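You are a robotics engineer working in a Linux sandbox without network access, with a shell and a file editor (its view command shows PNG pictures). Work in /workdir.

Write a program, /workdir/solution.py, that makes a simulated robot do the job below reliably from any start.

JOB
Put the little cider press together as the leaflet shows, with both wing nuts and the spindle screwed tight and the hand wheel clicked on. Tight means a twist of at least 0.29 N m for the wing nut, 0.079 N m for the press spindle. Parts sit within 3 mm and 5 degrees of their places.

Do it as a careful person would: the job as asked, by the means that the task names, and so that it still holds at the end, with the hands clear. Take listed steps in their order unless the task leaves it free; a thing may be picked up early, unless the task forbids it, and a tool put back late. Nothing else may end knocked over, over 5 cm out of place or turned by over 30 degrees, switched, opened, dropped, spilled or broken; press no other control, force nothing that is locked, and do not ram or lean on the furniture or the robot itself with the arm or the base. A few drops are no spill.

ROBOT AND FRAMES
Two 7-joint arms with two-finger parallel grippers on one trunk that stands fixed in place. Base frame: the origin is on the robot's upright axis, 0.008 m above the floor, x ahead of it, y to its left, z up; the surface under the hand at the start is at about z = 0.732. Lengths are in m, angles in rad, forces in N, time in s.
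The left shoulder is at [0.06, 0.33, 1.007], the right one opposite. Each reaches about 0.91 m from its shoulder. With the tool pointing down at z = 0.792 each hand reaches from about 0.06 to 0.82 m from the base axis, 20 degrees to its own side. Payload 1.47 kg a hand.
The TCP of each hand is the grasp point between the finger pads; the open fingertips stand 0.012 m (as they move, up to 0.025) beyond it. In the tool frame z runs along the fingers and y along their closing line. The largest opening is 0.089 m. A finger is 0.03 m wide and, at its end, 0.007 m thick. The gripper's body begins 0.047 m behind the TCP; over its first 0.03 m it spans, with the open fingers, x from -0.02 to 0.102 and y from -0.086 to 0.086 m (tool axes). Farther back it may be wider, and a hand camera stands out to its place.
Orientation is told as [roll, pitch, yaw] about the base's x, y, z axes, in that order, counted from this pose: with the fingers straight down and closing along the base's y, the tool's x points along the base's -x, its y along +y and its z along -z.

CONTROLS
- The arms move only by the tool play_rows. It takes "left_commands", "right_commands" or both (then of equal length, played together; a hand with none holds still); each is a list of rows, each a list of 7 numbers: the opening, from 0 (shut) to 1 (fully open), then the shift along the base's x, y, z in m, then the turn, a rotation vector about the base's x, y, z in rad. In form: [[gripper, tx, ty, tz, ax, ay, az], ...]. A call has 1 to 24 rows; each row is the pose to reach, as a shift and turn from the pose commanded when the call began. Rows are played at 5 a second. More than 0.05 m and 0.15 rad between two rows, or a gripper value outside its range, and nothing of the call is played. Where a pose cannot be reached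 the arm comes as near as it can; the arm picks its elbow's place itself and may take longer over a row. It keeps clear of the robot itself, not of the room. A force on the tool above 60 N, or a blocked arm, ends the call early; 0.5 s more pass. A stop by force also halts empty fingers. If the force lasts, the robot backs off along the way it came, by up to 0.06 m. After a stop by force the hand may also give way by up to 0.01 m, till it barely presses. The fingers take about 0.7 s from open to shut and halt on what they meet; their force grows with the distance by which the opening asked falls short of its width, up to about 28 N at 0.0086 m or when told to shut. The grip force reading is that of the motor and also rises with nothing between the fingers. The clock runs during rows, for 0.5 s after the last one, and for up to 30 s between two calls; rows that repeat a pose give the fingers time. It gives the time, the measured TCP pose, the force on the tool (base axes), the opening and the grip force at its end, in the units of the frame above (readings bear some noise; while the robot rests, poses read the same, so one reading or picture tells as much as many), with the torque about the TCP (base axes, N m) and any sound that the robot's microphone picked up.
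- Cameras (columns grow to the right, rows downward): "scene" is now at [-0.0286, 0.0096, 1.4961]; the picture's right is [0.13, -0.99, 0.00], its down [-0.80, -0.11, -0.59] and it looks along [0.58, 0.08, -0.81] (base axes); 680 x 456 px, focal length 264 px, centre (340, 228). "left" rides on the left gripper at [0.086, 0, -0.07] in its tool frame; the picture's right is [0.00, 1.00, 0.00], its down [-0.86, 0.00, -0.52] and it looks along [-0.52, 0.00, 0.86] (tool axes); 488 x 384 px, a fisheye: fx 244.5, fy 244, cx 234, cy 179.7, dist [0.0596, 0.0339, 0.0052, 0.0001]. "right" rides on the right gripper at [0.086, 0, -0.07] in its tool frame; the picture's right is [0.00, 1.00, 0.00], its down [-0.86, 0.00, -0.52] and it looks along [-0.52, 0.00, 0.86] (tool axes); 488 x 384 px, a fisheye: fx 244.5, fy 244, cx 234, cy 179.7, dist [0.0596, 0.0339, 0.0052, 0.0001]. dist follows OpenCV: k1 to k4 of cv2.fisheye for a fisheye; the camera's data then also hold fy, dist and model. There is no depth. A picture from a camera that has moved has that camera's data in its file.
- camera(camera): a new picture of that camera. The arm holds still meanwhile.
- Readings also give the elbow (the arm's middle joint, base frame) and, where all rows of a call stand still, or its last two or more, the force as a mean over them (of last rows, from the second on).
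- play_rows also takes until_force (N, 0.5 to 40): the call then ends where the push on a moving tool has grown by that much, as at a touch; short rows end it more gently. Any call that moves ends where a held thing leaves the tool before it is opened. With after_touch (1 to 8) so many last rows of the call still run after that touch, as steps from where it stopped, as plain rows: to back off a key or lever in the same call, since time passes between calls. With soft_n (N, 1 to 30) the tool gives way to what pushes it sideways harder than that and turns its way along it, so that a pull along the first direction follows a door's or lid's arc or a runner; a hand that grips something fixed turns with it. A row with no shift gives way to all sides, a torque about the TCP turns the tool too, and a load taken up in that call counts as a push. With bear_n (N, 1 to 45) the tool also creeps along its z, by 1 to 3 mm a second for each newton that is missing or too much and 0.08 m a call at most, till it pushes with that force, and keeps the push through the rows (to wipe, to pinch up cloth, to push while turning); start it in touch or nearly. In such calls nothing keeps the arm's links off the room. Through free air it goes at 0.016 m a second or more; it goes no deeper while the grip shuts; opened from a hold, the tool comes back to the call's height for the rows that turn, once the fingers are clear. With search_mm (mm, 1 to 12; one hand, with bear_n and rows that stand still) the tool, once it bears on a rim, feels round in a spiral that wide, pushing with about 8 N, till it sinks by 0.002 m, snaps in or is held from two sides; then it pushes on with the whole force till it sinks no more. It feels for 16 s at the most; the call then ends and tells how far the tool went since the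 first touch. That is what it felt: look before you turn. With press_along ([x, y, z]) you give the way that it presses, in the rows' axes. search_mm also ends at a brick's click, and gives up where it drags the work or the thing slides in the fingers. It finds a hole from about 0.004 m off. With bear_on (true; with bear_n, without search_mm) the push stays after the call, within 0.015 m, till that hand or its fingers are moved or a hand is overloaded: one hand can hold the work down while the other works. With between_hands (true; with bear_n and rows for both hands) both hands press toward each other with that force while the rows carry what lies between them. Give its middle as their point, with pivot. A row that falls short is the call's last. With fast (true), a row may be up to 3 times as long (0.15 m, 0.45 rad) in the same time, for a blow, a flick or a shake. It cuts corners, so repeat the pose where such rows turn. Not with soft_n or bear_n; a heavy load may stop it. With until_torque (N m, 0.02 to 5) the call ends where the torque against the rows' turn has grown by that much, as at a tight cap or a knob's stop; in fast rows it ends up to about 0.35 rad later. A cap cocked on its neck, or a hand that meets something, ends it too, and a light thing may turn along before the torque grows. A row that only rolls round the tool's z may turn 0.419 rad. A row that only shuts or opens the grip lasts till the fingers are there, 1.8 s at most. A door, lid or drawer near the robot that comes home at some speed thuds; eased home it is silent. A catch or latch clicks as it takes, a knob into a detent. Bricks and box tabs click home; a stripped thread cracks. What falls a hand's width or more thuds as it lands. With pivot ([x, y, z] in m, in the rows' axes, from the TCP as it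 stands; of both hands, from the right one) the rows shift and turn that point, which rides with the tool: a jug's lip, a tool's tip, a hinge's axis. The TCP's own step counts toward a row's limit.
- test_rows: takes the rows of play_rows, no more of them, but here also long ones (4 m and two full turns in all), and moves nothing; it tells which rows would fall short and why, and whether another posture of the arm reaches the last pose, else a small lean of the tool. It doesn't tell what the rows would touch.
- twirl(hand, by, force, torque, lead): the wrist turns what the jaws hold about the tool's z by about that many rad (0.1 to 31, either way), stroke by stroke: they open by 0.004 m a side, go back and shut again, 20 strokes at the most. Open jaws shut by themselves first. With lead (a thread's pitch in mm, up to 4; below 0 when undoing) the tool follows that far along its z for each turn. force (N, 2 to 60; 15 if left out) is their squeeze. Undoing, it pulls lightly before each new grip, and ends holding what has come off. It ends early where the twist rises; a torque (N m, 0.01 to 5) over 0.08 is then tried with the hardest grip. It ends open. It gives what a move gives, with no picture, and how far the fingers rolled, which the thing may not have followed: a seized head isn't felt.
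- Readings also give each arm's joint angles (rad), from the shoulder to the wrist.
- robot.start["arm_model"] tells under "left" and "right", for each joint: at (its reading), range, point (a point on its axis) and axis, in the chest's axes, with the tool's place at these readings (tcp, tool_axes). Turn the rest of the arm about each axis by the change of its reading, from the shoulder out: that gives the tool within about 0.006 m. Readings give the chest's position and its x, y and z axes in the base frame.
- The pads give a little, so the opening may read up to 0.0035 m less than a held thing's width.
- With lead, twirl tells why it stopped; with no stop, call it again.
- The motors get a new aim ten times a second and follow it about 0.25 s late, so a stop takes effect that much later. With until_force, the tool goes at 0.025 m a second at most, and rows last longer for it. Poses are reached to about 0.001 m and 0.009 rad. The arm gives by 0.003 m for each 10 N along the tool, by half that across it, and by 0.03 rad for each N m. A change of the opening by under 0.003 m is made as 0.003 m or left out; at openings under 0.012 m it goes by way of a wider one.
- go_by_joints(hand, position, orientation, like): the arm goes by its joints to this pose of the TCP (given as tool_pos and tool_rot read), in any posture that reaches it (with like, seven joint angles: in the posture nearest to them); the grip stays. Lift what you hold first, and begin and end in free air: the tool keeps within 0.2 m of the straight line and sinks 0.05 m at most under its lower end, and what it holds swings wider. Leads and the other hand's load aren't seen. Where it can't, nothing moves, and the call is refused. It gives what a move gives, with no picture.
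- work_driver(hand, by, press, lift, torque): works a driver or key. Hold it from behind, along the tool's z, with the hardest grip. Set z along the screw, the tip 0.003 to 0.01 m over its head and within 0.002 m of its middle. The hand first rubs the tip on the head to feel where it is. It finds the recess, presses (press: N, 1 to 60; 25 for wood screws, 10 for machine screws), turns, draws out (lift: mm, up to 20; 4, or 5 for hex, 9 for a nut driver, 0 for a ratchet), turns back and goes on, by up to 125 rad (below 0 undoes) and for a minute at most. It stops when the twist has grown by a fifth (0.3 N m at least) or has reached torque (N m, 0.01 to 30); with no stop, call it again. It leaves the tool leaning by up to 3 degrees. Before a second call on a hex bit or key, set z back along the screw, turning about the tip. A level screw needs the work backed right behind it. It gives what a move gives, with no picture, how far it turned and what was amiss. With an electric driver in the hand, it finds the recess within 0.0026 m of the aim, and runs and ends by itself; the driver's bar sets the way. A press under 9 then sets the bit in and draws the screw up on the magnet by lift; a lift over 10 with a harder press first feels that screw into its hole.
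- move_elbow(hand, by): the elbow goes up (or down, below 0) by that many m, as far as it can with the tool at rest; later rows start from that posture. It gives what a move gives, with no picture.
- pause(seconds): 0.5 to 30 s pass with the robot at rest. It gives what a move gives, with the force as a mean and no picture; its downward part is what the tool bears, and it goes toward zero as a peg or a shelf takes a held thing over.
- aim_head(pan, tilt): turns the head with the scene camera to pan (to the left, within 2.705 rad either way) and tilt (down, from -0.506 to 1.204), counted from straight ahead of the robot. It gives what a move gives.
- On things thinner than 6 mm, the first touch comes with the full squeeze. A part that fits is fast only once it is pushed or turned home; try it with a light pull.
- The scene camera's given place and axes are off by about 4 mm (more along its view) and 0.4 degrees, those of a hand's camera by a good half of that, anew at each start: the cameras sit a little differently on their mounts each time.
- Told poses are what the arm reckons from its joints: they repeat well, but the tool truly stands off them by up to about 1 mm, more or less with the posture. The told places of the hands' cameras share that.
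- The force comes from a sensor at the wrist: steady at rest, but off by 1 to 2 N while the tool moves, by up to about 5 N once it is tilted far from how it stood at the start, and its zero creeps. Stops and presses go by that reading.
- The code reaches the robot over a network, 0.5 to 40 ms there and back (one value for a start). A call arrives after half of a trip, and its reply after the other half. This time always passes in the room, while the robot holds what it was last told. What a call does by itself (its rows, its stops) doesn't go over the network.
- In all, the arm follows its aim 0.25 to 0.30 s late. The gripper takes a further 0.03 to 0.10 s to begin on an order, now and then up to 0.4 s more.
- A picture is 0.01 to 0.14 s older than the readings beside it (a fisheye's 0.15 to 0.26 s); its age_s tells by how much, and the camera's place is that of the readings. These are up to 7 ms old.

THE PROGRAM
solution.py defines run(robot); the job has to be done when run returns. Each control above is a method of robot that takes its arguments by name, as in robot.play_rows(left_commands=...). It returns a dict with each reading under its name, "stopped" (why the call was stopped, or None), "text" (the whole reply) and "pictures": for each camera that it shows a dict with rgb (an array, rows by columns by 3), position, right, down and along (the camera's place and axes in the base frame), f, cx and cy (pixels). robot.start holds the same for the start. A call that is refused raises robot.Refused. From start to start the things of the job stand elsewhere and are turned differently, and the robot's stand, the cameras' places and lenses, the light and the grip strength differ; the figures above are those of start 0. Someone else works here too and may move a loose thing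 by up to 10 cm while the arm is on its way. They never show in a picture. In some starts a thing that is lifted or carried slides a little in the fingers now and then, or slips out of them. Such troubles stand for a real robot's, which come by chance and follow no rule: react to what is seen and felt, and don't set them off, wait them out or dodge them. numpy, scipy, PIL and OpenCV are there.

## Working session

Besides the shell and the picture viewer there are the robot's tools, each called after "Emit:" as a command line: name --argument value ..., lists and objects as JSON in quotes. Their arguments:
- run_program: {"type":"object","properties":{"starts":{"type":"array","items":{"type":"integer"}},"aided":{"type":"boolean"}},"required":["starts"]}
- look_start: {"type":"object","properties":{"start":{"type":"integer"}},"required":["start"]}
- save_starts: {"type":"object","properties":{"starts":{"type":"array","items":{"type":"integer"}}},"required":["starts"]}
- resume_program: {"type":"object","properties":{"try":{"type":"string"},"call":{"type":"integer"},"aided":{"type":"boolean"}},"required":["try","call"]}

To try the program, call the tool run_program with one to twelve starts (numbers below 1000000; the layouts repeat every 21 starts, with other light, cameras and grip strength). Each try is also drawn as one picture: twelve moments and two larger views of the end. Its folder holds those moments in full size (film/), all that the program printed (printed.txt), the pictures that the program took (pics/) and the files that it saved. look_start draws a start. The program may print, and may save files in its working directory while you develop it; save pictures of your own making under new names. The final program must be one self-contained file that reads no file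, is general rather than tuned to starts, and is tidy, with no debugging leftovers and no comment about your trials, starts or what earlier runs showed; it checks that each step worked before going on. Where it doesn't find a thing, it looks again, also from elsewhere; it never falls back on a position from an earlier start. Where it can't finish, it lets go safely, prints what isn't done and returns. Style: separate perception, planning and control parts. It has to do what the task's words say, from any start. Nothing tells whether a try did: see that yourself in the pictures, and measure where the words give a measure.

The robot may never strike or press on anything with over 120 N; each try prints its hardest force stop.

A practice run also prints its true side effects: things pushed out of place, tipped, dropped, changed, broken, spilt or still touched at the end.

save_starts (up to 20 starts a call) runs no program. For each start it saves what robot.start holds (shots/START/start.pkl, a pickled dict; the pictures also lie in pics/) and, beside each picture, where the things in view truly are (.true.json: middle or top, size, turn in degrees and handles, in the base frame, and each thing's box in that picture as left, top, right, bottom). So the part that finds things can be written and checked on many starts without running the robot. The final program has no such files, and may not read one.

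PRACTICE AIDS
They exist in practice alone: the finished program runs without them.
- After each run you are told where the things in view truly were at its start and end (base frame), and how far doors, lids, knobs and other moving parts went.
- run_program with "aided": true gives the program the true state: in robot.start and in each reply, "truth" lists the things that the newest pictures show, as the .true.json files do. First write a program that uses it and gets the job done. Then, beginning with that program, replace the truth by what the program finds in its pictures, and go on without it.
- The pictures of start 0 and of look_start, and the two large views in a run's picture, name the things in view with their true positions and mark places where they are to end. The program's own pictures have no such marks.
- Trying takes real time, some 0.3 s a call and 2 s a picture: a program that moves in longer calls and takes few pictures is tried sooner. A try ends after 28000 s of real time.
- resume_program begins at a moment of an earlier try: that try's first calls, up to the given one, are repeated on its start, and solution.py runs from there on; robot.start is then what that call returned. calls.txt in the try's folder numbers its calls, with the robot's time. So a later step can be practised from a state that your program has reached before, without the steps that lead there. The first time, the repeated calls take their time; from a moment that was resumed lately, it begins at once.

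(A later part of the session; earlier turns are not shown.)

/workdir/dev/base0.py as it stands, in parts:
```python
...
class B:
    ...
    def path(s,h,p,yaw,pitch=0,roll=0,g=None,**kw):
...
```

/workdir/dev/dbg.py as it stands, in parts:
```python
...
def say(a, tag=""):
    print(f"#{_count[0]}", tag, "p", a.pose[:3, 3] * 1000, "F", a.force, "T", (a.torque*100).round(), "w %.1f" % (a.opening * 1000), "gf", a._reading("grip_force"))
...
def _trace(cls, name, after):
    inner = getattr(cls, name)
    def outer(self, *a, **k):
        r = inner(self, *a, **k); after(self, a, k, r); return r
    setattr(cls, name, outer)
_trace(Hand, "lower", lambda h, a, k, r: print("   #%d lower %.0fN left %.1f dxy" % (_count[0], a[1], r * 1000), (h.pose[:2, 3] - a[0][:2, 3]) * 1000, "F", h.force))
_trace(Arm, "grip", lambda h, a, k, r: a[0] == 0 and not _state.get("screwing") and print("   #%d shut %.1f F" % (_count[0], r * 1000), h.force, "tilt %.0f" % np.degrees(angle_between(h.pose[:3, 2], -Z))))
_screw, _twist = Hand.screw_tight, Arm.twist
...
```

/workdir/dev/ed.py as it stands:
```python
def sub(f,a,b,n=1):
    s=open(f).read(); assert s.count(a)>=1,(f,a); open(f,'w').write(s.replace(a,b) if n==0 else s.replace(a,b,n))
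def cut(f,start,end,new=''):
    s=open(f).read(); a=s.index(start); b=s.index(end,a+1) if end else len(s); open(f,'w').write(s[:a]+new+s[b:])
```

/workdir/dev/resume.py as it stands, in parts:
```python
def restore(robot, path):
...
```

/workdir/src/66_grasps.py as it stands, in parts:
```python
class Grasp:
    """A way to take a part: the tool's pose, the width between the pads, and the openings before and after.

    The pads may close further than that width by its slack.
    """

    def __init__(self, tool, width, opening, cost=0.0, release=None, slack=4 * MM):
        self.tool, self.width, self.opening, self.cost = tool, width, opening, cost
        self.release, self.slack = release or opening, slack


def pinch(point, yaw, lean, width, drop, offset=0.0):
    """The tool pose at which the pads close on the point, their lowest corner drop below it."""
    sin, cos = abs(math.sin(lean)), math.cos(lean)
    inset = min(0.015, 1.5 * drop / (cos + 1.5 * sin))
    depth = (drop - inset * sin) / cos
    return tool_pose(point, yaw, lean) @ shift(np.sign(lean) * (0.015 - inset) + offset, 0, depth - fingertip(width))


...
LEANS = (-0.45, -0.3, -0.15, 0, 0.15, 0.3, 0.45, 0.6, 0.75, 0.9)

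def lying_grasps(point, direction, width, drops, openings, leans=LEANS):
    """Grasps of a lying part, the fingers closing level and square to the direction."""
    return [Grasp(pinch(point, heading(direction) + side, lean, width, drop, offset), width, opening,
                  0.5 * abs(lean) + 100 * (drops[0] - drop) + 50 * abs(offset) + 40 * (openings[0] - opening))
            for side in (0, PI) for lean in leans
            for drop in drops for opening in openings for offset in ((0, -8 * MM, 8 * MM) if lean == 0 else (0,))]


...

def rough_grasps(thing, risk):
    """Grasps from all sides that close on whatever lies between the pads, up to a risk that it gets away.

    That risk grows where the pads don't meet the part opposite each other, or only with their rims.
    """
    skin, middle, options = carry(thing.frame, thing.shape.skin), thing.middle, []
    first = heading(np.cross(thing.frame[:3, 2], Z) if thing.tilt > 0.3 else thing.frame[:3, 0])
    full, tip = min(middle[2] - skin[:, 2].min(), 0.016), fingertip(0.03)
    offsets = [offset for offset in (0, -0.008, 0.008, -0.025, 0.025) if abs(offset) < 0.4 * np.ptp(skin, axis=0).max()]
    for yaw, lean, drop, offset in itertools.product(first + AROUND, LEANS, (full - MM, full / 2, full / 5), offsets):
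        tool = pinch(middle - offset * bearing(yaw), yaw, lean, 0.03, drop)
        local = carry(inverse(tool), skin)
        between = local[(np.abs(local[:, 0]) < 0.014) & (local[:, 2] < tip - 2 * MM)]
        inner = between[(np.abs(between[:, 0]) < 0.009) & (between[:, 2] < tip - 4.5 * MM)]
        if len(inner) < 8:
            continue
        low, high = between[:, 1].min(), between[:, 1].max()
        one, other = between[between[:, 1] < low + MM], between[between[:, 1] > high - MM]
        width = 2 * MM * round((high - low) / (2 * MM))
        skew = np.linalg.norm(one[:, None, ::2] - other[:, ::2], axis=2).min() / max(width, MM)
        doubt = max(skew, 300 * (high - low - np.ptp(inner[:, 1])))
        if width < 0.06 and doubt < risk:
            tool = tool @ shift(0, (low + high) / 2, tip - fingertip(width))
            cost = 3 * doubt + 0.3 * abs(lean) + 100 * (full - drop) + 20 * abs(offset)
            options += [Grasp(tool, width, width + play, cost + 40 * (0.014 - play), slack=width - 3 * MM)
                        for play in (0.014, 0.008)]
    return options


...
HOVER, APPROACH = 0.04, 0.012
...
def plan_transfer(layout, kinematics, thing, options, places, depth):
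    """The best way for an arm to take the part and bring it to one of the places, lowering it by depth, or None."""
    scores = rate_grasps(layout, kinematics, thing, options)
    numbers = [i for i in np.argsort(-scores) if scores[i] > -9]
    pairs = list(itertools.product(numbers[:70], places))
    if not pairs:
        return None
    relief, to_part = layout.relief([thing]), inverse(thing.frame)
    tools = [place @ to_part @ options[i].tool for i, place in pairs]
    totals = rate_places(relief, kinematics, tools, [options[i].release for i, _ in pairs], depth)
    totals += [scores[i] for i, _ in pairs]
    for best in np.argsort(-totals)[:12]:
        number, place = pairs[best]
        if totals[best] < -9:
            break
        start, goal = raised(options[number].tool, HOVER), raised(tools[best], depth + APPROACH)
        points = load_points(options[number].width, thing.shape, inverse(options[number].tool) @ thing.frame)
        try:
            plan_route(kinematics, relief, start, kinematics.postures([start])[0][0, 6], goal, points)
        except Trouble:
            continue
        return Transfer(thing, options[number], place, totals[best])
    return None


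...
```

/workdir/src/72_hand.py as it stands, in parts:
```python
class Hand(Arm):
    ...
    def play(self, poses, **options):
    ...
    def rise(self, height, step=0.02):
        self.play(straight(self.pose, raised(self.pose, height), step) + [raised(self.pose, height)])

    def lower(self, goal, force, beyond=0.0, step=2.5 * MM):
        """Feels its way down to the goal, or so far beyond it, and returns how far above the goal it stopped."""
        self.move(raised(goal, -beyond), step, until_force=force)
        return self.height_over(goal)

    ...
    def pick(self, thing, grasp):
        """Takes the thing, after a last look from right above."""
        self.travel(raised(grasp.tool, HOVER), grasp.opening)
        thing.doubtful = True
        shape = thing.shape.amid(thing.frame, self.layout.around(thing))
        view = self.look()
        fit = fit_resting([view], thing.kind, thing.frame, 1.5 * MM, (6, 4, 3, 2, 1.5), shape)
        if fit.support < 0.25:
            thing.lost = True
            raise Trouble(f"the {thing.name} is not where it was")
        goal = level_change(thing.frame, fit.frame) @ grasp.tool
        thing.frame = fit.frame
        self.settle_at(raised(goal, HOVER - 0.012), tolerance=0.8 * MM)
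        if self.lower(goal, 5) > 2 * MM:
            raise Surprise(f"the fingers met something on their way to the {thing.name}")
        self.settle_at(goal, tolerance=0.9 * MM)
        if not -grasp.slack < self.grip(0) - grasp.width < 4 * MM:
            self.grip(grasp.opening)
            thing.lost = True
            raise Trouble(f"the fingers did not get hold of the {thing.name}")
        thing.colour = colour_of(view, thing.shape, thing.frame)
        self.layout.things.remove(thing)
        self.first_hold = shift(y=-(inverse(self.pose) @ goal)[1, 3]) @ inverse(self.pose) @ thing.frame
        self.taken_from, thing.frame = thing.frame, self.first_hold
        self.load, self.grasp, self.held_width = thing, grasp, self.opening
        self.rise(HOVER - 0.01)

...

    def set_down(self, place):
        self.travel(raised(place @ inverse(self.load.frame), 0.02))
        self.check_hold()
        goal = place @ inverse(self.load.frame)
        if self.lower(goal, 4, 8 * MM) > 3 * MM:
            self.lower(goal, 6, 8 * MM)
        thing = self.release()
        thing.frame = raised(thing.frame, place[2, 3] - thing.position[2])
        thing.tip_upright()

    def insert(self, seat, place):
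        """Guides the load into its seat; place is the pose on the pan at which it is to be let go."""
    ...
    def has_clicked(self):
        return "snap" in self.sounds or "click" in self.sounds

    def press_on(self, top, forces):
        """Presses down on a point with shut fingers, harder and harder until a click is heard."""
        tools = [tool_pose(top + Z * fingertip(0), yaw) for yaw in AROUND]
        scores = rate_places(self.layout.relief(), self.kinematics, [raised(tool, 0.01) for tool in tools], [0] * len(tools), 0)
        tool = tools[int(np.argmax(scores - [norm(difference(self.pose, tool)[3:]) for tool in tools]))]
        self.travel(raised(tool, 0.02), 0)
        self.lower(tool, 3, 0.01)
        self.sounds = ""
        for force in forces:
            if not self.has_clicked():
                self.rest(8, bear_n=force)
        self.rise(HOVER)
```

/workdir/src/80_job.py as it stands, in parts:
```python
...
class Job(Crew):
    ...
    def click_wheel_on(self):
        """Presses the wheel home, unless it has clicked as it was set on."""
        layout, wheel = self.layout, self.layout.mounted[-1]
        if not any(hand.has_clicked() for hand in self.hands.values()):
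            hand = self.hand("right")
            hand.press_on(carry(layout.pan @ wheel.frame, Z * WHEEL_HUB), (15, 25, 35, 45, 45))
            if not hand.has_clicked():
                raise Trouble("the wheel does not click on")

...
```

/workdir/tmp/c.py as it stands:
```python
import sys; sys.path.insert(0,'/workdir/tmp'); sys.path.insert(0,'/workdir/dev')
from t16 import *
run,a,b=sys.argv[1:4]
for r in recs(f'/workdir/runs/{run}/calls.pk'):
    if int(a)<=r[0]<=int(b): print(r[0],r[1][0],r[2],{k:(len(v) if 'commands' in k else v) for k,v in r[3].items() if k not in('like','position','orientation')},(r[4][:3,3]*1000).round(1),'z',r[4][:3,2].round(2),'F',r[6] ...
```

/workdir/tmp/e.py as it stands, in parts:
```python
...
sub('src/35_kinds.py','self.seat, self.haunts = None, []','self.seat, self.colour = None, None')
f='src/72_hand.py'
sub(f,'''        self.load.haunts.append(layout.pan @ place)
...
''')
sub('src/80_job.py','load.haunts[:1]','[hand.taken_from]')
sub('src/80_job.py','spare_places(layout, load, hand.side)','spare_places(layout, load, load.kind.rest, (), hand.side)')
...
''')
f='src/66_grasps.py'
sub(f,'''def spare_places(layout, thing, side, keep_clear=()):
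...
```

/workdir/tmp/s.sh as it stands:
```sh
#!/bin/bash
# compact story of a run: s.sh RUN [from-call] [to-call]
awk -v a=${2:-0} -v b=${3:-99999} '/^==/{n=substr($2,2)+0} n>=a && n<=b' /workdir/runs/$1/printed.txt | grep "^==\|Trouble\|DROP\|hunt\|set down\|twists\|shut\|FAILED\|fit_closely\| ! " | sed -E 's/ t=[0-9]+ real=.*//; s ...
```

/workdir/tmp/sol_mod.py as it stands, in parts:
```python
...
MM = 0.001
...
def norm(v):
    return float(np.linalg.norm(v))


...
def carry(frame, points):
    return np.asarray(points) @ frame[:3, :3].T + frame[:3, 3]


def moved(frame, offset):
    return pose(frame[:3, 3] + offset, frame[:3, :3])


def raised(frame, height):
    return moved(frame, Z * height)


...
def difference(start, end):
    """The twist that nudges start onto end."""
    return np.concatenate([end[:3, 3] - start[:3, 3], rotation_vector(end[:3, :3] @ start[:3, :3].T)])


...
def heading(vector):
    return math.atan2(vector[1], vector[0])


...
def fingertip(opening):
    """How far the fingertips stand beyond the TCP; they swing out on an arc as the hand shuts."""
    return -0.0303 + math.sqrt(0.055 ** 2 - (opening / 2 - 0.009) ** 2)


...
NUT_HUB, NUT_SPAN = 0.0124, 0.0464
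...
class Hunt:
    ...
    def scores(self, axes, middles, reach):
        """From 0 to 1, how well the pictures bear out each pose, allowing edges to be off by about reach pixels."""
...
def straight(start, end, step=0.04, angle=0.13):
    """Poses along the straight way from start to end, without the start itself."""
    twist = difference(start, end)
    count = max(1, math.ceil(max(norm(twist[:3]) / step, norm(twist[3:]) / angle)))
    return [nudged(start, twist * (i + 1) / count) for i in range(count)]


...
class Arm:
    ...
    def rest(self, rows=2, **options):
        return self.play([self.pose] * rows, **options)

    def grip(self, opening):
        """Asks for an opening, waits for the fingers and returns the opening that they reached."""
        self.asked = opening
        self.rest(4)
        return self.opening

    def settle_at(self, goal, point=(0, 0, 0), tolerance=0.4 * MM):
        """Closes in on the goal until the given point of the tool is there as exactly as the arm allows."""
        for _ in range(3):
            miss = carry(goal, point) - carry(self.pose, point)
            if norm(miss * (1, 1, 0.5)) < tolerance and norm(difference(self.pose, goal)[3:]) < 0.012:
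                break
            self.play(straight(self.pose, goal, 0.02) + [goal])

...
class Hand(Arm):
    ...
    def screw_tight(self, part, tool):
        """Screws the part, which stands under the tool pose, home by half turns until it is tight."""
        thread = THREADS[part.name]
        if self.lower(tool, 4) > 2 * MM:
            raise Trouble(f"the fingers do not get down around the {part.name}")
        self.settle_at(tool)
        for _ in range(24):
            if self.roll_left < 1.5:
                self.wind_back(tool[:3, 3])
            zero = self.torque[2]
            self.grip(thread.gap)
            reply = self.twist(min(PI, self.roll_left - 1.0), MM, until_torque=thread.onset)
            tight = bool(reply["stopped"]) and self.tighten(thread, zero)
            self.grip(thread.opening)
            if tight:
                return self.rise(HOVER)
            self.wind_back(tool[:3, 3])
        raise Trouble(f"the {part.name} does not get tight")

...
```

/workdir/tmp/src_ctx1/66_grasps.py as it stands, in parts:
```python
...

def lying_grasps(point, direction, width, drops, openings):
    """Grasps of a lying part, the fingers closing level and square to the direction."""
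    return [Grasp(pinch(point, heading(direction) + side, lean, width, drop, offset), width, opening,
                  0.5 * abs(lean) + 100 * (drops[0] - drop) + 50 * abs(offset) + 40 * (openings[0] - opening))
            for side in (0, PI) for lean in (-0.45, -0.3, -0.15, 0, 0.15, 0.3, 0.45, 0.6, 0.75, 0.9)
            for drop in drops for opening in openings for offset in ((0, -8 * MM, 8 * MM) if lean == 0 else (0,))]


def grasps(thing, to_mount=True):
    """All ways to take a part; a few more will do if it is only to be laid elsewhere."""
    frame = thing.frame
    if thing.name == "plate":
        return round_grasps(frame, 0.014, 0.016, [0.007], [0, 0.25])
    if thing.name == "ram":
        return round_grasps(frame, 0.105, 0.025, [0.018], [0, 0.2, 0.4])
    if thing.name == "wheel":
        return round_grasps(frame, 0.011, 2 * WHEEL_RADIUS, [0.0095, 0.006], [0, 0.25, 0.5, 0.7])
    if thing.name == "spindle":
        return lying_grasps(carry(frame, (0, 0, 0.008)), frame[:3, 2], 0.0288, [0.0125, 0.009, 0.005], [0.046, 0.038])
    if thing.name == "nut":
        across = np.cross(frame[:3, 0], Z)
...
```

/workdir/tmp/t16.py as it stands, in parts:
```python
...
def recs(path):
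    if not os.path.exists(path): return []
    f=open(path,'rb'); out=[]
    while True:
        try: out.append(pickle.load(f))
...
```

```bash
cd /workdir && python3 - <<'E'
import sys; sys.path.insert(0,'dev')
from ed import *
f='src/66_grasps.py'
sub(f,'''    The pads may close further than that width by its slack.
    """

    def __init__(self, tool, width, opening, cost=0.0, release=None, slack=4 * MM):
        self.tool, self.width, self.opening, self.cost = tool, width, opening, cost
        self.release, self.slack = release or opening, slack
''','''    The pads may close further than that width by its slack. A scraping grasp holds the part with the
    very ends of the fingers, which have to touch the table for it.
    """

    def __init__(self, tool, width, opening, cost=0.0, release=None, slack=4 * MM, scraping=False):
        self.tool, self.width, self.opening, self.cost = tool, width, opening, cost
        self.release, self.slack, self.scraping = release or opening, slack, scraping
''')
cut(f,'def lying_grasps','def rough_grasps','''def lying_grasps(point, direction, width, drops, openings):
    """Grasps of a lying part, the fingers closing level and square to the direction."""
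    return [Grasp(pinch(point, heading(direction) + side, lean, width, drop, offset), width, opening,
                  0.5 * abs(lean) + 100 * (drops[0] - drop) + 50 * abs(offset) + 40 * (openings[0] - opening))
            for side in (0, PI) for lean in LEANS
            for drop in drops for opening in openings for offset in ((0, -8 * MM, 8 * MM) if lean == 0 else (0,))]


def nut_grasps(frame, shallow):
    """A nut is held by both wing tips; if one of them is down, that takes a shallow grasp."""
    dip, width = abs(frame[2, 0]) * NUT_SPAN / 2, NUT_SPAN * norm(frame[:2, 0])
    tips, across = carry(frame, (0, 0, 0.017)) - dip * Z, np.cross(frame[:3, 0], Z)
    if dip < 3 * MM:
        drops = [0.012, 0.008] if frame[2, 2] > 0.9 else [0.0078, 0.005] if shallow else [0.0078]
        return lying_grasps(tips, across, width, drops, [0.06, 0.054])
    return [Grasp(pinch(tips, heading(across) + side, 0, width, 0), width, 0.052, slack=2.5 * MM, scraping=True)
            for side in (0, PI) if shallow]


''')
sub(f,'''    totals += [scores[i] for i, _ in pairs]
''','''    totals += [scores[i] - 0.1 * norm(difference(thing.frame, place)[3:]) for i, place in pairs]
''')
f='src/72_hand.py'
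sub(f,'''        self.settle_at(goal, tolerance=0.9 * MM)
        if not -grasp.slack < self.grip(0) - grasp.width < 4 * MM:
''','''        if grasp.scraping:
            goal = raised(goal, self.lower(goal, 2, 8 * MM, MM) + fingertip(grasp.width) - fingertip(grasp.opening) - 0.6 * MM)
        self.settle_at(goal, tolerance=0.9 * MM)
        if not -grasp.slack < self.grip(grasp.width - 4 * MM if grasp.scraping else 0) - grasp.width < 4 * MM:
''')
sub(f,'''    def set_down(self, place):
''','''    def set_down(self, place):
        """Lowers the load until it touches; a scraping grasp bears no touch, and lets go just before."""
''')
sub(f,'''        if self.lower(goal, 4, 8 * MM) > 3 * MM:
            self.lower(goal, 6, 8 * MM)
''','''        if self.grasp.scraping:
            self.lower(raised(goal, 2.5 * MM), 3)
        elif self.lower(goal, 4, 8 * MM) > 3 * MM:
            self.lower(goal, 6, 8 * MM)
''')
sub(f,'''        self.sounds = ""
        for force in forces:
            if not self.has_clicked():
                self.rest(8, bear_n=force)
''','''        self.sounds, unloaded, relief = "", self.force, np.zeros(3)
        for force in forces:
            if not self.has_clicked():
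                self.play([moved(self.pose, relief * np.clip((row - 2) / 4, 0, 1)) for row in range(12)], bear_n=force)
                relief += 0.12 * MM * (self.force - unloaded) * (1, 1, 0)
''')
sub(f,'''harder and harder until a click is heard."""''','''harder and harder until a click is heard.

        The arm bends sideways as it pushes, so each push is shifted to take off the side load of the last.
        """''')
sub('src/80_job.py','(15, 25, 35, 45, 45)','(15, 25, 35, 45, 45, 45)')
sub('dev/dbg.py','a[0] == 0 and not','(a[0] == 0 or .039 < a[0] < .0425) and not')
E
grep -h -B1 "set down" runs/03[5-7]*/printed.txt | grep lower | awk '{print $5}' | sort -n | tr '\n' ' '
cat > tmp/x.py <<'E'
def run(robot):
    job=restore(robot,'runs/037_start70/state1407.pk'); h=job.hands['right']; L=job.layout
    _trace(Arm,'play',lambda h,a,k,r: 'bear_n' in k and say(h,str(k['bear_n'])))
    try: job.click_wheel_on()
    except Trouble as t:
        print(t); top=h.pose; h.lower(raised(top,-HOVER),3,.01); p=h.pose
        for d in (.008,.012,.015,.018):
            r=h.play(straight(p,raised(p,-d),1.5*MM)+[raised(p,-d)]*3); say(h,str(d)); print(r['stopped']); h.play([moved(h.pose,Z*d)]*3); say(h,'back'); h.settle_at(p)
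            if h.has_clicked() or r['stopped']: break
    print('.'*300)
E
python3 dev/build.py dev/dbg.py dev/resume.py tmp/x.py
```

```text
-8.0 -7.4 -5.6 -2.6 -2.5 -2.2 -1.8 -1.8 -1.8 -1.7 -1.6 -1.5 -1.5 -1.4 -1.2 -1.2 -1.1 -1.1 -1.0 -0.9 -0.9 -0.9 -0.8 -0.8 -0.8 -0.7 -0.7 -0.7 -0.6 -0.6 -0.5 -0.5 -0.4 -0.4 -0.4 -0.4 -0.2 -0.1 -0.1 -0.0 -0.0 0.0 0.1 0.2 0.2 0.2 0.3 0.4 0.4 0.4 0.5 0.6 0.6 0.7 0.7 0.7 1.1 1.2 1.2 1.3 1.3 1.4 1.4 1.5 1.7 1.7 1.8 1.9 1.9 1.9 1.9 1.9 2.0 2.0 2.1 2.2 2.4 3.2 3.8 8.8 10.9 14.2 15.7 
```

Emit:
resume_program --try "037_start70" --call 1407

```text
start 70: the program ran to its end; ended at 2786 s after 8 calls; force stops 0; side effects: none; picture: runs/039_start70/film.png
truly, at the start (base frame, m): press pan middle [0.601, 0.14, 0.848], turned -87.0 degrees; oak stave middle [0.68, 0.531, 0.802], turned -96.0 degrees; oak stave middle [0.735, 0.525, 0.802], turned -96.0 degrees; oak stave middle [0.675, 0.489, 0.802], turned -96.0 degrees; oak stave middle [0.731, 0.483, 0.802], turned -96.0 degrees; oak stave middle [0.67, 0.448, 0.802], turned -96.0 degrees; oak stave middle [0.726, 0.442, 0.802], turned -96.0 degrees; oak stave middle [0.666, 0.406, 0.802], turned -96.0 degrees; oak stave middle [0.721, 0.4, 0.802], turned -96.0 degrees; oak stave middle [0.661, 0.364, 0.802], turned -96.0 degrees; oak stave middle [0.717, 0.358, 0.802], turned -96.0 degrees; oak stave middle [0.656, 0.323, 0.802], turned -96.0 degrees; oak stave middle [0.712, 0.316, 0.802], turned -96.0 degrees; drain plate middle [0.522, 0.624, 0.752], turned -9.0 degrees; basket hoop middle [0.497, 0.401, 0.752], turned -55.0 degrees; press ram middle [0.634, -0.059, 0.801], turned -92.0 degrees
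truly, at the end (base frame, m): press pan middle [0.431, 0.072, 0.848], turned -90.0 degrees; oak stave middle [0.49, 0.119, 0.822], turned -135.0 degrees; oak stave middle [0.507, 0.056, 0.822], turned -15.0 degrees; oak stave middle [0.396, 0.119, 0.822], turned 136.0 degrees; oak stave middle [0.379, 0.054, 0.822], turned -165.0 degrees; oak stave middle [0.461, 0.009, 0.822], turned 105.0 degrees; oak stave middle [0.507, 0.09, 0.822], turned 15.0 degrees; oak stave middle [0.426, 0.009, 0.822], turned -105.0 degrees; oak stave middle [0.379, 0.089, 0.822], turned -15.0 degrees; oak stave middle [0.46, 0.136, 0.822], turned -105.0 degrees; oak stave middle [0.49, 0.026, 0.822], turned 135.0 degrees; oak stave middle [0.426, 0.136, 0.822], turned -75.0 degrees; oak stave middle [0.397, 0.026, 0.822], turned -135.0 degrees; drain plate middle [0.443, 0.072, 0.782], turned -8.0 degrees; basket hoop middle [0.443, 0.072, 0.864], turned 82.0 degrees; press ram middle [0.442, 0.073, 0.837], turned -2.0 degrees
   #3 lower 3N left -0.8 dxy [0.5 0. ] F [ 0.4 -1.   1.3]
#4 15 p [443.3  72.  999. ] F [-3.5 -5.5 14.3] T [ 1. 14.  0.] w 0.0 gf 22.1
#5 25 p [443.   72.3 998.5] F [-5.1 -8.7 25.3] T [-11.  19.   0.] w 0.0 gf 21.9
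#6 35 p [442.8  72.1 998.4] F [-5.1 -7.4 34.8] T [-17.  21.   0.] w 0.0 gf 22.0
   #7 r ! heard: snap
#7 45 p [442.3  71.4 997.4] F [-4.4 -7.8 45.2] T [-32.  24.   0.] w 0.0 gf 21.5
............................................................................................................................................................................................................................................................................................................
```

```bash
cd /workdir && sed -i 's/relief += 0.12 \* MM/relief += 0.22 * MM/' src/72_hand.py && cat > tmp/x.py <<'E'
def run(robot):
    job=restore(robot,'runs/037_start70/state1407.pk'); h=job.hands['right']; L=job.layout
    _trace(Arm,'play',lambda h,a,k,r: 'bear_n' in k and say(h,str(k['bear_n'])))
    job.click_wheel_on()
    h.lower(raised(h.pose,-HOVER),3,.01); p=h.pose
    for d in (.002,.003):
        r=h.play([h.pose]*8,bear_n=45,bear_on=True)
        r=h.play([raised(h.pose,-d*min(1,i/3)) for i in range(1,7)]); say(h,str(d)); print(r['stopped'])
        h.rise(.02); say(h,'up'); h.lower(p,3,.01)
    print('.'*300)
E
python3 dev/build.py dev/dbg.py dev/resume.py tmp/x.py
```

```text
(no output)
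```

Emit:
resume_program --try "037_start70" --call 1407

```text
start 70: the program ran to its end; ended at 2800 s after 17 calls; force stops 0; side effects: press wheel is still touched; picture: runs/040_start70/film.png
truly, at the start (base frame, m): press pan middle [0.601, 0.14, 0.848], turned -87.0 degrees; oak stave middle [0.68, 0.531, 0.802], turned -96.0 degrees; oak stave middle [0.735, 0.525, 0.802], turned -96.0 degrees; oak stave middle [0.675, 0.489, 0.802], turned -96.0 degrees; oak stave middle [0.731, 0.483, 0.802], turned -96.0 degrees; oak stave middle [0.67, 0.448, 0.802], turned -96.0 degrees; oak stave middle [0.726, 0.442, 0.802], turned -96.0 degrees; oak stave middle [0.666, 0.406, 0.802], turned -96.0 degrees; oak stave middle [0.721, 0.4, 0.802], turned -96.0 degrees; oak stave middle [0.661, 0.364, 0.802], turned -96.0 degrees; oak stave middle [0.717, 0.358, 0.802], turned -96.0 degrees; oak stave middle [0.656, 0.323, 0.802], turned -96.0 degrees; oak stave middle [0.712, 0.316, 0.802], turned -96.0 degrees; drain plate middle [0.522, 0.624, 0.752], turned -9.0 degrees; basket hoop middle [0.497, 0.401, 0.752], turned -55.0 degrees; press ram middle [0.634, -0.059, 0.801], turned -92.0 degrees
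truly, at the end (base frame, m): press pan middle [0.434, 0.075, 0.848], turned -90.0 degrees; oak stave middle [0.492, 0.122, 0.822], turned -135.0 degrees; oak stave middle [0.509, 0.059, 0.822], turned -15.0 degrees; oak stave middle [0.399, 0.122, 0.822], turned 136.0 degrees; oak stave middle [0.382, 0.057, 0.822], turned -165.0 degrees; oak stave middle [0.463, 0.012, 0.822], turned 105.0 degrees; oak stave middle [0.509, 0.093, 0.822], turned 15.0 degrees; oak stave middle [0.429, 0.012, 0.822], turned -105.0 degrees; oak stave middle [0.382, 0.092, 0.822], turned -15.0 degrees; oak stave middle [0.463, 0.139, 0.822], turned -105.0 degrees; oak stave middle [0.493, 0.029, 0.822], turned 135.0 degrees; oak stave middle [0.428, 0.139, 0.822], turned -75.0 degrees; oak stave middle [0.399, 0.029, 0.822], turned -135.0 degrees; basket hoop middle [0.446, 0.075, 0.864], turned 82.0 degrees; press ram middle [0.445, 0.076, 0.837], turned -2.0 degrees; press crossbar middle [0.446, 0.075, 0.931], turned -90.0 degrees
   #3 lower 3N left -1.0 dxy [-0.4  0.2] F [ 0.5 -0.9  1.5]
#4 15 p [442.4  72.2 998.7] F [-3.8 -5.9 15.8] T [-3. 19.  0.] w 0.0 gf 22.2
#5 25 p [442.   71.8 998.8] F [-4.1 -6.5 24.9] T [-10.  22.   0.] w 0.0 gf 22.1
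#6 35 p [441.7  71.5 998.7] F [-3.2 -5.2 35.3] T [-16.  21.   0.] w 0.0 gf 22.1
   #7 r ! heard: snap
#7 45 p [441.5  71.2 997.2] F [-0.1 -2.6 44.7] T [-22.  13.   2.] w 0.0 gf 22.3
   #9 lower 3N left 34.9 dxy [0.1 0.2] F [ 0.4 -1.1  1.1]
#10 45 p [437.5  66.3 997.1] F [-11.4 -15.1  43.6] T [-10.  31.   2.] w 0.0 gf 21.8
#11 0.002 p [437.5  66.3 997.1] F [-11.9 -15.8  46.4] T [-12.  33.   1.] w 0.0 gf 21.8
None
#12 up p [437.7  66.4 997.4] F [-2.7 -4.8 19. ] T [10. 12.  1.] w 0.0 gf 22.1
   #13 lower 3N left -0.2 dxy [0.8 1. ] F [ 0.6 -1.2  1.7]
#14 45 p [437.5  66.1 997.4] F [-13.1 -17.4  45.2] T [-13.  36.   0.] w 0.0 gf 21.9
#15 0.003 p [439.2  68.1 997.4] F [-10.6 -14.2  47.7] T [-11.  28.   0.] w 0.0 gf 21.8
None
#16 up p [439.4  68.1 997.7] F [ 0.2 -1.8 18.5] T [20.  4. -1.] w 0.0 gf 22.3
   #17 lower 3N left -0.1 dxy [2.6 3.6] F [ 0.3 -2.3  3.1]
............................................................................................................................................................................................................................................................................................................
```

```bash
cd /workdir; python3 tmp/c.py 037_start57 183 197 | cut -c1-170; grep "v018[0-9]l\|v019[0-9]l" runs/037_start57/printed.txt | cut -c1-150; python3 tmp/v.py 037_start57:v0161l:full 037_start57:v0184l:full 037_start57:v0194l:full  037_start61:v0498l:full 037_start61:v0530l 2>&1 | tail -1; ls runs/037_start57/v01[89]* runs/037_start61/v050*; python3 tmp/c.py 037_start61 503 509 | cut -c1-170
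```

```text
183 l play_rows {'left_commands': 5, 'until_force': 7} [630.3 262.1 801.1] z [-0.    0.01 -1.  ] F [ 0.5 -0.2  0.4] w 25.5  None []
184 l play_rows {'left_commands': 4} [630.6 262.  801.6] z [ 0.    0.01 -1.  ] F [ 0.2 -0.6  0.2] w 65.7  None []
186 l play_rows {'left_commands': 2} [630.7 262.1 789.9] z [-0. -0. -1.] F [ 0.6 -0.5 -0.4] w 65.7  None []
187 l play_rows {'left_commands': 12, 'until_force': 5} [631.4 262.4 760.5] z [-0. -0. -1.] F [ 0.4 -0.7 -0.2] w 65.7  None []
188 l play_rows {'left_commands': 4} [631.3 261.9 763.2] z [-0. -0. -1.] F [-0.6 -0.9  1.2] w 30.8  stopped in row 1 (left hand): the held thing left the tool; the comman
189 l play_rows {'left_commands': 3} [632.2 262.1 793.6] z [-0. -0. -1.] F [-0.7 -0.8  0.1] w 28.9  None []
190 l play_rows {'left_commands': 24} [607.1 187.3 892.5] z [ 0.03  0.01 -1.  ] F [ 0.8 -0.5 -0.1] w 28.9  None []
191 l play_rows {'left_commands': 7} [599.5 164.9 892.8] z [ 0.04  0.01 -1.  ] F [ 0.4 -0.7 -0.2] w 28.9  None []
192 l play_rows {'left_commands': 6, 'until_force': 7} [599.2 164.3 782.6] z [ 0.04  0.02 -1.  ] F [ 0.4 -0.9 -0.3] w 28.9  None []
193 l play_rows {'left_commands': 2} [599.3 164.3 783.1] z [ 0.04  0.02 -1.  ] F [ 0.4 -0.5 -0.2] w 28.9  None []
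195 l play_rows {'left_commands': 12, 'until_force': 4} [600.6 164.5 764.4] z [ 0.04  0.01 -1.  ] F [ 0.1 -0.4  0.1] w 28.5  stopped in row 10 (left hand): the force on t
196 l play_rows {'left_commands': 4} [599.7 164.4 764.4] z [ 0.04  0.01 -1.  ] F [ 0.4 -0.6  0.1] w 66.5  None []
197 l play_rows {'left_commands': 4} [599.6 164.6 804.1] z [ 0.04  0.01 -1.  ] F [ 0.5 -0.4  0. ] w 66.5  None []
   fit_resting stave v0185l sup 0.71 n 104 at [661.2 186.3 745. ] d [-0.3 -0.4  0.7] [ 0.3 -2.3 -0.3]
   fit_held  v0194l sup 0.01 n 41 at [-60.3 -54.4  18.2] d [-0.   0.  -0.1] [-0.  -0.1 -0. ]
   fit_held  v0194l sup 0.04 n 38 at [-23.2 -54.3 -39.5] d [-1.7  0.  -1.6] [0.  0.5 0. ]
   fit_held  v0194l sup 0.07 n 38 at [-31.1 -54.3 -36. ] d [-1.4  0.  -2. ] [-0.  -0.3 -0. ]
   fit_held  v0194l sup 0.09 n 25 at [-38.8 -54.3 -30.2] d [-1.6  0.  -1.2] [0.  0.1 0. ]
   fit_held  v0194l sup 0.07 n 26 at [-44.8 -54.3 -24.1] d [-0.9  0.  -1.2] [ 0. -0. -0.]
   fit_held  v0194l sup 0.07 n 37 at [-50.6 -54.3 -17.3] d [-1.   0.  -1.5] [ 0.  -0.3 -0. ]
   fit_held  v0194l sup 0.06 n 40 at [-56.1 -54.3  -9.6] d [-1.9  0.  -1.6] [-0.  -0.4 -0. ]
   fit_held  v0194l sup 0.03 n 40 at [-57.1 -54.4   0.5] d [0.4 0.  0.1] [-0.  -0.2 -0. ]
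   fit_held  v0194l sup 0.04 n 41 at [-60.  -54.4   9.6] d [-0.4  0.   0.3] [0.  0.5 0. ]
   fit_held  v0194l sup 0.03 n 41 at [-60.2 -54.4  18.4] d [ 0.1 -0.   0.1] [-0.   0.1  0. ]
   fit_held  v0194l sup 0.02 n 42 at [-59.2 -54.4  27.9] d [ 0.5 -0.   0.6] [-0.   0.1  0. ]
   fit_held  v0194l sup 0.04 n 46 at [-58.4 -54.3  34.5] d [-0.8  0.  -1.7] [-0. -1. -0.]
   fit_held  v0194l sup 0.05 n 57 at [-52.7 -54.4  46.5] d [ 1.6 -0.   1.9] [-0.   0.4 -0. ]
   fit_held  v0194l sup 0.05 n 65 at [-50.1 -54.4  52.4] d [-0.2  0.  -0.1] [-0.  -0.9 -0. ]
   fit_held  v0194l sup 0.13 n 81 at [-36.  -54.5  66.3] d [ 8.2 -0.2  6.8] [-0.1  6.6  0.3]
   fit_held  v0194l sup 0.10 n 82 at [-35.  -54.4  67.8] d [ 2.6 -0.   2.1] [-0.   1.8  0.1]
   fit_held  v0194l sup 0.11 n 80 at [-33.3 -54.3  68.8] d [-3.2  0.  -2.1] [ 0.  -2.1 -0.1]
   fit_held  v0194l sup 0.03 n 83 at [-27.4 -54.4  72.6] d [-5.5  0.  -2.2] [ 0.  -5.  -0.1]
FileNotFoundError: [Errno 2] No such file or directory: '/workdir/runs/037_start57/v0184l.pkl'
runs/037_start57/v0185l.pkl
runs/037_start57/v0194l.pkl
runs/037_start61/v0500l.pkl
runs/037_start61/v0502l.pkl
runs/037_start61/v0505l.pkl
503 l play_rows {'left_commands': 24} [ 519.7   88.3 1005.5] z [-0.04  0.07 -1.  ] F [ 0.3  1.3 -0.1] w 18.5  None []
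504 l play_rows {'left_commands': 14} [540.3 121.2 880.5] z [-0.22 -0.2  -0.96] F [0.6 0.2 0. ] w 17.9  None []
506 l play_rows {'left_commands': 2} [540.  122.8 869.4] z [-0.22 -0.19 -0.96] F [2.2 1.3 1.1] w 17.9  None []
507 l play_rows {'left_commands': 2} [540.  122.7 869.3] z [-0.22 -0.19 -0.96] F [2.8 2.4 1.6] w 17.9  None []
508 l play_rows {'left_commands': 2} [539.8 122.7 869. ] z [-0.22 -0.19 -0.96] F [4.3 2.6 2.5] w 17.9  None []
509 l play_rows {'left_commands': 12, 'until_force': 5} [539.9 122.4 866.4] z [-0.22 -0.19 -0.96] F [ 1.5  0.3 -1.2] w 17.9  stopped in row 3 (left hand): the force on th
```

```bash
cd /workdir && for r in runs/037_*; do echo "${r##*t}: $(grep -E "^Trouble|DROP" $r/printed.txt | sed -E 's/ +DROP.*/D/; s/Trouble: the //; s/ has slipped out of the fingers./ slip/' | uniq -c | sed -E 's/^ +1 //; s/^ +//' | tr '\n' ';' | sed 's/D;/D /g')"; done; sed -n '/^class Relief/,/^def lowest/p' src/62_routes.py | grep -v '^$' | head -100 | grep -A12 "def room\|def heights"
```

```text
55: D stave slip;D 2 stave slip;ram is not where it was.;beam slip;
56: D plate slip;6 plate cannot be taken.;
57: D stave slip;6 stave cannot be taken.;
58: D plate slip;stave slip;D stave slip;nut slip;6 nut is not to be found.;
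59: D stave slip;D stave slip;D stave slip;nut is not where it was.;3 spindle slip;
61: D stave slip;D stave slip;stave is not where it was.;D stave slip;D stave slip;fingers met something on their way to the stave.;5 stave cannot be taken.;
65: 2 plate slip;D stave slip;D stave slip;D stave slip;D stave slip;3 nut slip;spindle is tight but not down on the beam.;
70: D stave slip;D stave slip;stave has turned in the fingers.;2 fingers met something on their way to the stave.;stave is not where it was.;7 wheel does not click on.;
    def heights(self, places):
        return self.layers[0, self._cells(places)]
    def room(self, poses, points, headroom=0.5 * MM):
        """For each pose the sideways gap between its points and all they don't clear; negative on a hit."""
        poses = np.asarray(poses, np.float32)
        places = points.astype(np.float32) @ poses[:, :3, :3].transpose(0, 2, 1) + poses[:, None, :3, 3]
        cells, heights = self._cells(places), places[..., 2] - headroom
        which, point = np.nonzero(heights < self.layers[-1][cells])
        passed = np.full(len(poses), len(self.MARGINS))
        np.minimum.at(passed, which, np.sum(heights[which, point] >= self.layers[:, cells[which, point]], axis=0))
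        return np.concatenate([[-1.0], self.MARGINS])[passed]
@functools.lru_cache(maxsize=64)
def hand_points(opening):
    """Points all over the hand, in the tool frame; they lie closest on the fingers."""
    points = []
```

```bash
cd /workdir && cat > tmp/s2.sh <<'E'
#!/bin/bash
bash /workdir/tmp/s.sh $1 $2 $3 | sed -E 's/; hunt (v[0-9]+[lr]) (0\.[0-9]+) (\[[^]]*\] t[0-9]+)[^;]*/; h\2/g; s/! stopped in row ([0-9]+) \([a-z]+ hand\): the held thing left the tool; /LEFT r\1/g; s/Trouble: the //g; s/ out of the fingers//g; s/mounting the //; s/ (l|r) ! heard:/ /g; s/set down at/down/g; s/close (v[0-9]+[lr]) sup/\1/g; s/ tilt /\//g'
E
bash tmp/s2.sh 037_start65 60 200 | cut -c1-420; bash tmp/s2.sh 037_start65 850 | grep -v "^== #[0-9]* \(stave\|hoop\|ram\|beam\)" | cut -c1-620;  bash tmp/s2.sh 037_start59 900 | grep spindle | cut -c1-520; bash tmp/s2.sh 037_start55 | grep "LEFT.*slipped" | cut -c1-420;  bash tmp/s2.sh 037_start58 0 650| grep "LEFT.*slipped" | cut -c1-420
```

```text
== #71 plate; v0073l 0.79 [456.1 428.4 743.4]; #84 shut 16.1/14; #86  thud; #86 l LEFT r9;plate has slipped.
== #86 plate; h0.84; h0.86; v0095l 0.76 [454.4 429.7 743.2]; #111 shut 16.1/14; #112 l LEFT r3;plate has slipped.
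== #113 plate; h0.85; h0.88; v0123l 0.79 [454.8 429.6 743.8]; #138 shut 16.1/14
== #171 stave; #176 shut 10.0/11
== #190 stave; #196 shut 10.0/6

== #864 nut; h0.68; h0.71; v0878r 0.68 [730.8 -346.1 764.5]; #893 shut 46.0/0; #901 down [480 -330 751.2]; v0905r 0.71 [478.2 -329 749.3]; #919 shut 44.9/0; #921  thud; #921 r LEFT r13;nut has slipped.
== #922 nut; h0.67; h0.71; v0936r 0.66 [524.3 -275.6 755.1]; #954 shut 46.0/9; #956  thud; #956 r LEFT r19;nut has slipped.
== #957 nut; h0.60; h0.73; v0969r 0.63 [467.6 -445.9 755.3]; #987 shut 46.0/8; #995 down [480 -360 751.2]; v1001r 0.69 [482.8 -358.4 750.2]; #1012 shut 44.9/0; #1021 down [480 -330 745.4]; v1025r 0.61 [480.2 -332.8 741.3]; #1039 shut 45.6/17
== #1053 screwing the nut tight; twists S.. 0 6 10 12 13 25 32 26 31 34 40 43 48 57 57 72/0.3
== #1133 nut; v1137r 0.72 [815.9 -430.2 750.2]; #1151 shut 22.8/17; #1161 down [450 -330 751.2]; v1165r 0.66 [450.6 -327.1 750.1]; #1179 shut 44.9/0; #1188 down [480 -330 745.5]; v1192r 0.63 [483.6 -334 741.3]; #1208 shut 46.0/18
== #1222 screwing the nut tight; twists S.. 0 20 26 31 32 32 38 35 33 32 55 43 56 56 56 69/0.1
== #1303 spindle; v1308r 0.47 [698.7 -469.1 754.5]; #1319 shut 28.3/9
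== #1339 screwing the spindle tight; twists S.. 3 8 10 10 13 17 12 15 15 18 19 21 24 27 27/0.7;spindle is tight but not down on the beam.
== #1389 screwing the spindle tight; twists S.. 2 4 5 5 4 5 6 6 5 5 4 5 6 7 5 5 8 5 6 7 7 6 6 7 9 6 9 9 9 8 10 7 6 7 6 8 9 8 9 8 S.. 8 7 9 10 9 10 10 12 66/0.1
== #1483 wheel; v1487r 0.44 [872 -247.2 739.6]; #1502 shut 55.6/29
== #1519 clicking the wheel on; #1525  snap
== #969 spindle; v0973r 0.28 [582.1 -317.6 758.6]; h0.54; h0.56; v0988r 0.48 [584.5 -321.4 772.2]; #1001 shut 28.3/9; #1003  thud; #1003 r LEFT r6;spindle has slipped.
== #1003 spindle; h0.45; h0.43; v1016r 0.40 [496.9 -115.4 761.2]; h0.29; h0.48; h0.26; #1069 shut 28.8/52;spindle has slipped.
== #1071 spindle; #1075  thud; h0.37; h0.48; v1088r 0.48 [596.5 -152.5 761.7]; #1106 shut 28.3/0; #1107 r LEFT r3;spindle has slipped.
== #1108 spindle; h0.53; h0.56; v1120r 0.48 [610.7 -137.4 761.7]; #1135 shut 28.8/8
== #1151 screwing the spindle tight; twists S.. 9 10 11 11 11 12 16 15 14 15 16 40 44/0.0
== #518 stave; #525 shut 10.0/6; #529  thud; #529 l LEFT r8;stave has slipped.
== #662 beam; v0666r 0.82 [807.1 -399.5 746.1]; #678 shut 30.0/17; #682  thud; #682 r LEFT r5;beam has slipped.
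== #201 stave; #206 shut 9.9/6; #208  thud, thud; #208 l LEFT r20;stave has slipped.
```

```bash
cd /workdir && cat > tmp/t34.py <<'E'
import sys; sys.path.insert(0,'/workdir/tmp'); sys.path.insert(0,'/workdir/dev')
from t16 import *
run,a,b=sys.argv[1:4]
for r in recs(f'/workdir/runs/{run}/calls.pk'):
    if int(a)<=r[0]<=int(b): print(r[0],(r[4][:3,3]*1000).round(1),'F',r[6],'T',(r[7]*100).round(),'w %.1f'%(r[8]*1000),'stop' if r[9] else '')
E
python3 tmp/t34.py 037_start65 1345 1382 | awk 'NR<=18 || NR%2==0'; grep fit_screw runs/037_start65/printed.txt | tail -4 | cut -c1-150; grep -h -A12 "screwing the spindle" runs/03[2-7]*/printed.txt | grep twists | sed -E 's/(S-?[0-9]+ ){3,}(S-?[0-9]+ S-?[0-9]+ )/S.. \2/g' | rev | cut -c9-100 | rev
```

```text
1345 [509.1  20.5 969. ] F [ 0.2  0.2 -0.1] T [-1.  1.  0.] w 49.9 
1346 [510.1  21.8 969.1] F [ 3.1  3.5 -0.2] T [ 3. -5.  0.] w 28.8 
1347 [510.2  21.6 968.1] F [ 3.9  3.4 -0.1] T [-2.  7.  1.] w 28.8 
1348 [510.2  21.7 968.1] F [0.3 0.2 0. ] T [-1.  2.  1.] w 49.6 
1349 [508.1  19.9 968.4] F [ 0.3  0.1 -0.1] T [0. 2. 0.] w 49.6 
1350 [508.6  22.6 968.8] F [ 5.6  6.9 -0.1] T [ 6. -3.  1.] w 28.8 
1351 [511.3  20.7 967.9] F [11.2  6.9 -0.3] T [-61.  11.  -3.] w 28.8 
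1352 [511.4  20.7 967.9] F [ 0.3  0.2 -0.3] T [-2.  3.  0.] w 49.6 
1353 [505.2  19.5 969.1] F [ 0.4  0.3 -0.2] T [-3.  5.  1.] w 49.6 
1354 [507.5  23.2 969.1] F [8.2 8.2 0. ] T [ 9. -1.  4.] w 28.8 
1355 [511.   20.4 968.3] F [14.3  7.8 -0.3] T [-34.  -7.  -2.] w 28.8 
1356 [510.4  20.7 968.2] F [ 0.3  0.2 -0.1] T [-1.  4.  0.] w 49.6 
1357 [504.   19.6 968.8] F [ 0.3  0.1 -0.1] T [0. 3. 0.] w 49.6 
1358 [506.5  23.8 969.5] F [ 9.2  9.3 -0.1] T [ 12. -13.   6.] w 28.8 
1359 [506.9  22.5 968.5] F [ 9.1  7.8 -0.2] T [-28.  -3.  -2.] w 28.8 
1360 [507.   22.6 968.5] F [ 0.2  0.2 -0.2] T [-1.  1.  0.] w 49.6 
1361 [506.1  18.1 968.6] F [ 0.1  0.1 -0.1] T [0. 0. 0.] w 49.6 
1362 [508.   21.3 969.1] F [ 7.6  7.9 -0.2] T [ 8. -7. -5.] w 28.3 
1364 [500.4  27.3 967.9] F [ 0.1  0.1 -0.3] T [0. 0. 0.] w 49.6 
1366 [516.7  14.6 968.6] F [ 7.   8.2 -0.2] T [ 25. -12. -14.] w 28.8 
1368 [512.   10.7 968.2] F [-1.  -0.5 -0.2] T [-2.  3.  3.] w 28.8 
1370 [511.3  10.4 968.2] F [-4.4 -3.7  0.8] T [ 0. -2. 10.] w 28.8 
1372 [510.5  10.1 968.1] F [-6.3 -5.1  1.6] T [-3.  9. 13.] w 28.8 
1374 [510.    9.9 968.3] F [-5.  -3.4 -0.1] T [-2.  7. 12.] w 28.8 
1376 [509.1   9.4 968.2] F [-8.3 -5.1  1.6] T [-12.   1.  15.] w 28.8 
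1378 [508.8   9.5 968.3] F [-10.3  -7.1   2.3] T [-4. 18. 19.] w 28.8 
1380 [508.    9.2 968.3] F [-14.   -9.5   7.8] T [-17.  29.  24.] w 28.8 
1382 [507.2   9.2 967.8] F [-14.7 -10.    9.1] T [-16.  33.  27.] w 28.8 
   fit_screw  v1342r sup 0.54 n 148 at [509.8  21.6 948.4] d [0.8 0.9 8. ] [-0.2  0.1 -0. ]
   fit_screw  v1387r v1389r sup 0.50 n 240 at [504.4  24.3 945.5] d [0.7 0.7 6.1] [-0.2  0.8 -0. ]
   fit_screw  v1391r sup 0.51 n 147 at [504.1  24.3 946.3] d [0.4 1.2 5.8] [-0.5 -0.  -0. ]
   fit_screw  v1481r v1483r sup 0.58 n 246 at [501.   24.7 938.7] d [ 0.5  0.7 -0.6] [ 0.2 -0.2 -0. ]bash: rev: command not found
bash: rev: command not found
```

```bash
cd /workdir && python3 tmp/c.py 037_start65 1345 1367 j | sed -E 's/ r play_rows//; s/right_commands//; s/F \[[^]]*\]//; s/ +/ /g' | cut -c1-260 | awk 'NR%2==1'; cat > tmp/t35.py <<'E'
import sys; sys.path.insert(0,'/workdir/tmp'); sys.path.insert(0,'/workdir/dev')
from t16 import *
for r in sorted(glob.glob('/workdir/runs/'+sys.argv[1])):
    try: R=list(recs(r+'/calls.pk'))
    except: continue
    out=[]; cur=[]
    for i,c in enumerate(R):
        if 'until_torque' in c[3]:
            if cur and c[0]-cur[-1][0]>20: out.append(cur); cur=[]
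            cur+=[R[i-2],R[i-1],c]
    if cur: out.append(cur)
    if out: print(r[-11:].replace('start',''),*['| %s dev %.1f F %.0f j3 %.1f'%(g[0][1][0],1000*max(norm((c[4]-g[0][4])[:2,3]) for c in g),max(norm(c[6][:2]) for c in g),max(abs(c[5][2]) for c in g)) for g in out])
E
python3 tmp/t35.py '03[2-7]*'
```

```text
1345 {'': 2} [509.1 20.5 969. ] z [-0. -0.01 -1. ] w 49.9 [ 0.3 0.4 0.4 1.6 -0.2 1.2 -1.7] None []
1347 {'': 22, 'until_torque': 0.08} [510.2 21.6 968.1] z [-0. 0. -1.] w 28.8 [ 0.6 0.3 0. 1.6 -0. 1.2 1.3] None []
1349 {'': 12, 'fast': True} [508.1 19.9 968.4] z [ 0. 0. -1.] w 49.6 [ 0.3 0.4 0.4 1.6 -0.2 1.2 -1.7] None []
1351 {'': 22, 'until_torque': 0.08} [511.3 20.7 967.9] z [ 0.01 -0. -1. ] w 28.8 [ 0.6 0.3 0.1 1.6 -0. 1.2 1.3] None []
1353 {'': 12, 'fast': True} [505.2 19.5 969.1] z [ 0.01 -0.01 -1. ] w 49.6 [ 0.3 0.4 0.5 1.6 -0.2 1.2 -1.7] None []
1355 {'': 22, 'until_torque': 0.08} [511. 20.4 968.3] z [ 0.01 -0. -1. ] w 28.8 [ 0.6 0.3 0.1 1.6 -0. 1.2 1.3] None []
1357 {'': 12, 'fast': True} [504. 19.6 968.8] z [ 0.01 -0.01 -1. ] w 49.6 [ 0.3 0.4 0.5 1.6 -0.2 1.2 -1.7] None []
1359 {'': 22, 'until_torque': 0.08} [506.9 22.5 968.5] z [-0. 0.01 -1. ] w 28.8 [ 0.6 0.3 0.1 1.6 -0. 1.2 1.3] None []
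1361 {'': 12, 'fast': True} [506.1 18.1 968.6] z [ 0.01 -0. -1. ] w 49.6 [ 0.3 0.4 0.5 1.6 -0.2 1.2 -1.7] None []
1363 {'': 22, 'until_torque': 0.08} [500.4 27.3 967.9] z [-0.01 0.01 -1. ] w 28.3 [ 0.6 0.3 0.1 1.6 -0. 1.2 1.3] None []
1365 {'': 12, 'fast': True} [514.4 11.5 967.9] z [-0.01 0.01 -1. ] w 49.6 [ 0.2 0.4 0.5 1.6 -0.2 1.2 -1.7] None []
1367 {'': 22, 'until_torque': 0.08} [512.3 10.9 968.2] z [ 0. 0.01 -1. ] w 28.8 [ 0.3 0.3 0.4 1.6 -0.2 1.2 -1.4] stopped in row 5 (right hand): the torque grew by the amount asked; th []
035_39 | l dev 1.5 F 2 j3 0.5
035_46 | r dev 1.2 F 3 j3 0.3 | r dev 1.2 F 4 j3 0.3 | r dev 1.6 F 6 j3 0.2
035_47 | r dev 0.8 F 2 j3 0.2 | l dev 1.5 F 2 j3 0.3 | r dev 2.6 F 4 j3 0.5
035_48 | r dev 1.3 F 2 j3 0.3 | r dev 1.6 F 2 j3 1.8 | r dev 8.6 F 17 j3 0.3
035_49 | r dev 1.6 F 2 j3 0.3 | r dev 1.0 F 2 j3 0.5 | l dev 1.1 F 1 j3 0.4 | l dev 0.3 F 2 j3 0.4 | r dev 0.8 F 1 j3 0.0 | r dev 0.4 F 2 j3 0.2 | r dev 1.8 F 3 j3 0.3
035_50 | r dev 1.2 F 2 j3 0.2 | r dev 1.1 F 2 j3 0.3
035_51 | r dev 0.9 F 2 j3 0.6 | r dev 0.7 F 1 j3 0.5 | r dev 12.7 F 13 j3 0.5 | r dev 4.7 F 8 j3 0.4
035_52 | r dev 1.5 F 2 j3 0.3 | r dev 1.3 F 2 j3 0.5 | r dev 7.6 F 10 j3 0.4 | r dev 9.3 F 13 j3 0.3 | r dev 6.4 F 15 j3 0.2
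036_39 | r dev 1.3 F 2 j3 0.4 | r dev 1.0 F 2 j3 0.4 | r dev 9.1 F 14 j3 0.5 | r dev 11.0 F 7 j3 0.4
036_49 | l dev 1.2 F 2 j3 0.4 | r dev 1.8 F 2 j3 0.4
036_50 | r dev 1.6 F 2 j3 0.2 | r dev 1.1 F 2 j3 0.5 | r dev 9.7 F 14 j3 0.4
037_55 | r dev 1.3 F 2 j3 0.2 | r dev 1.3 F 2 j3 0.5 | r dev 11.7 F 12 j3 0.4 | r dev 8.6 F 10 j3 0.6 | r dev 7.9 F 8 j3 0.4 | r dev 8.7 F 10 j3 0.4
037_59 | r dev 1.2 F 4 j3 0.3 | r dev 1.4 F 3 j3 0.4 | r dev 0.9 F 5 j3 0.3
037_65 | r dev 1.4 F 3 j3 0.2 | r dev 1.3 F 3 j3 0.5 | r dev 11.0 F 16 j3 0.5 | r dev 9.0 F 17 j3 0.6 | r dev 9.4 F 10 j3 0.3
037_70 | r dev 1.4 F 1 j3 0.3 | r dev 1.0 F 1 j3 0.3 | r dev 1.4 F 4 j3 0.3
```

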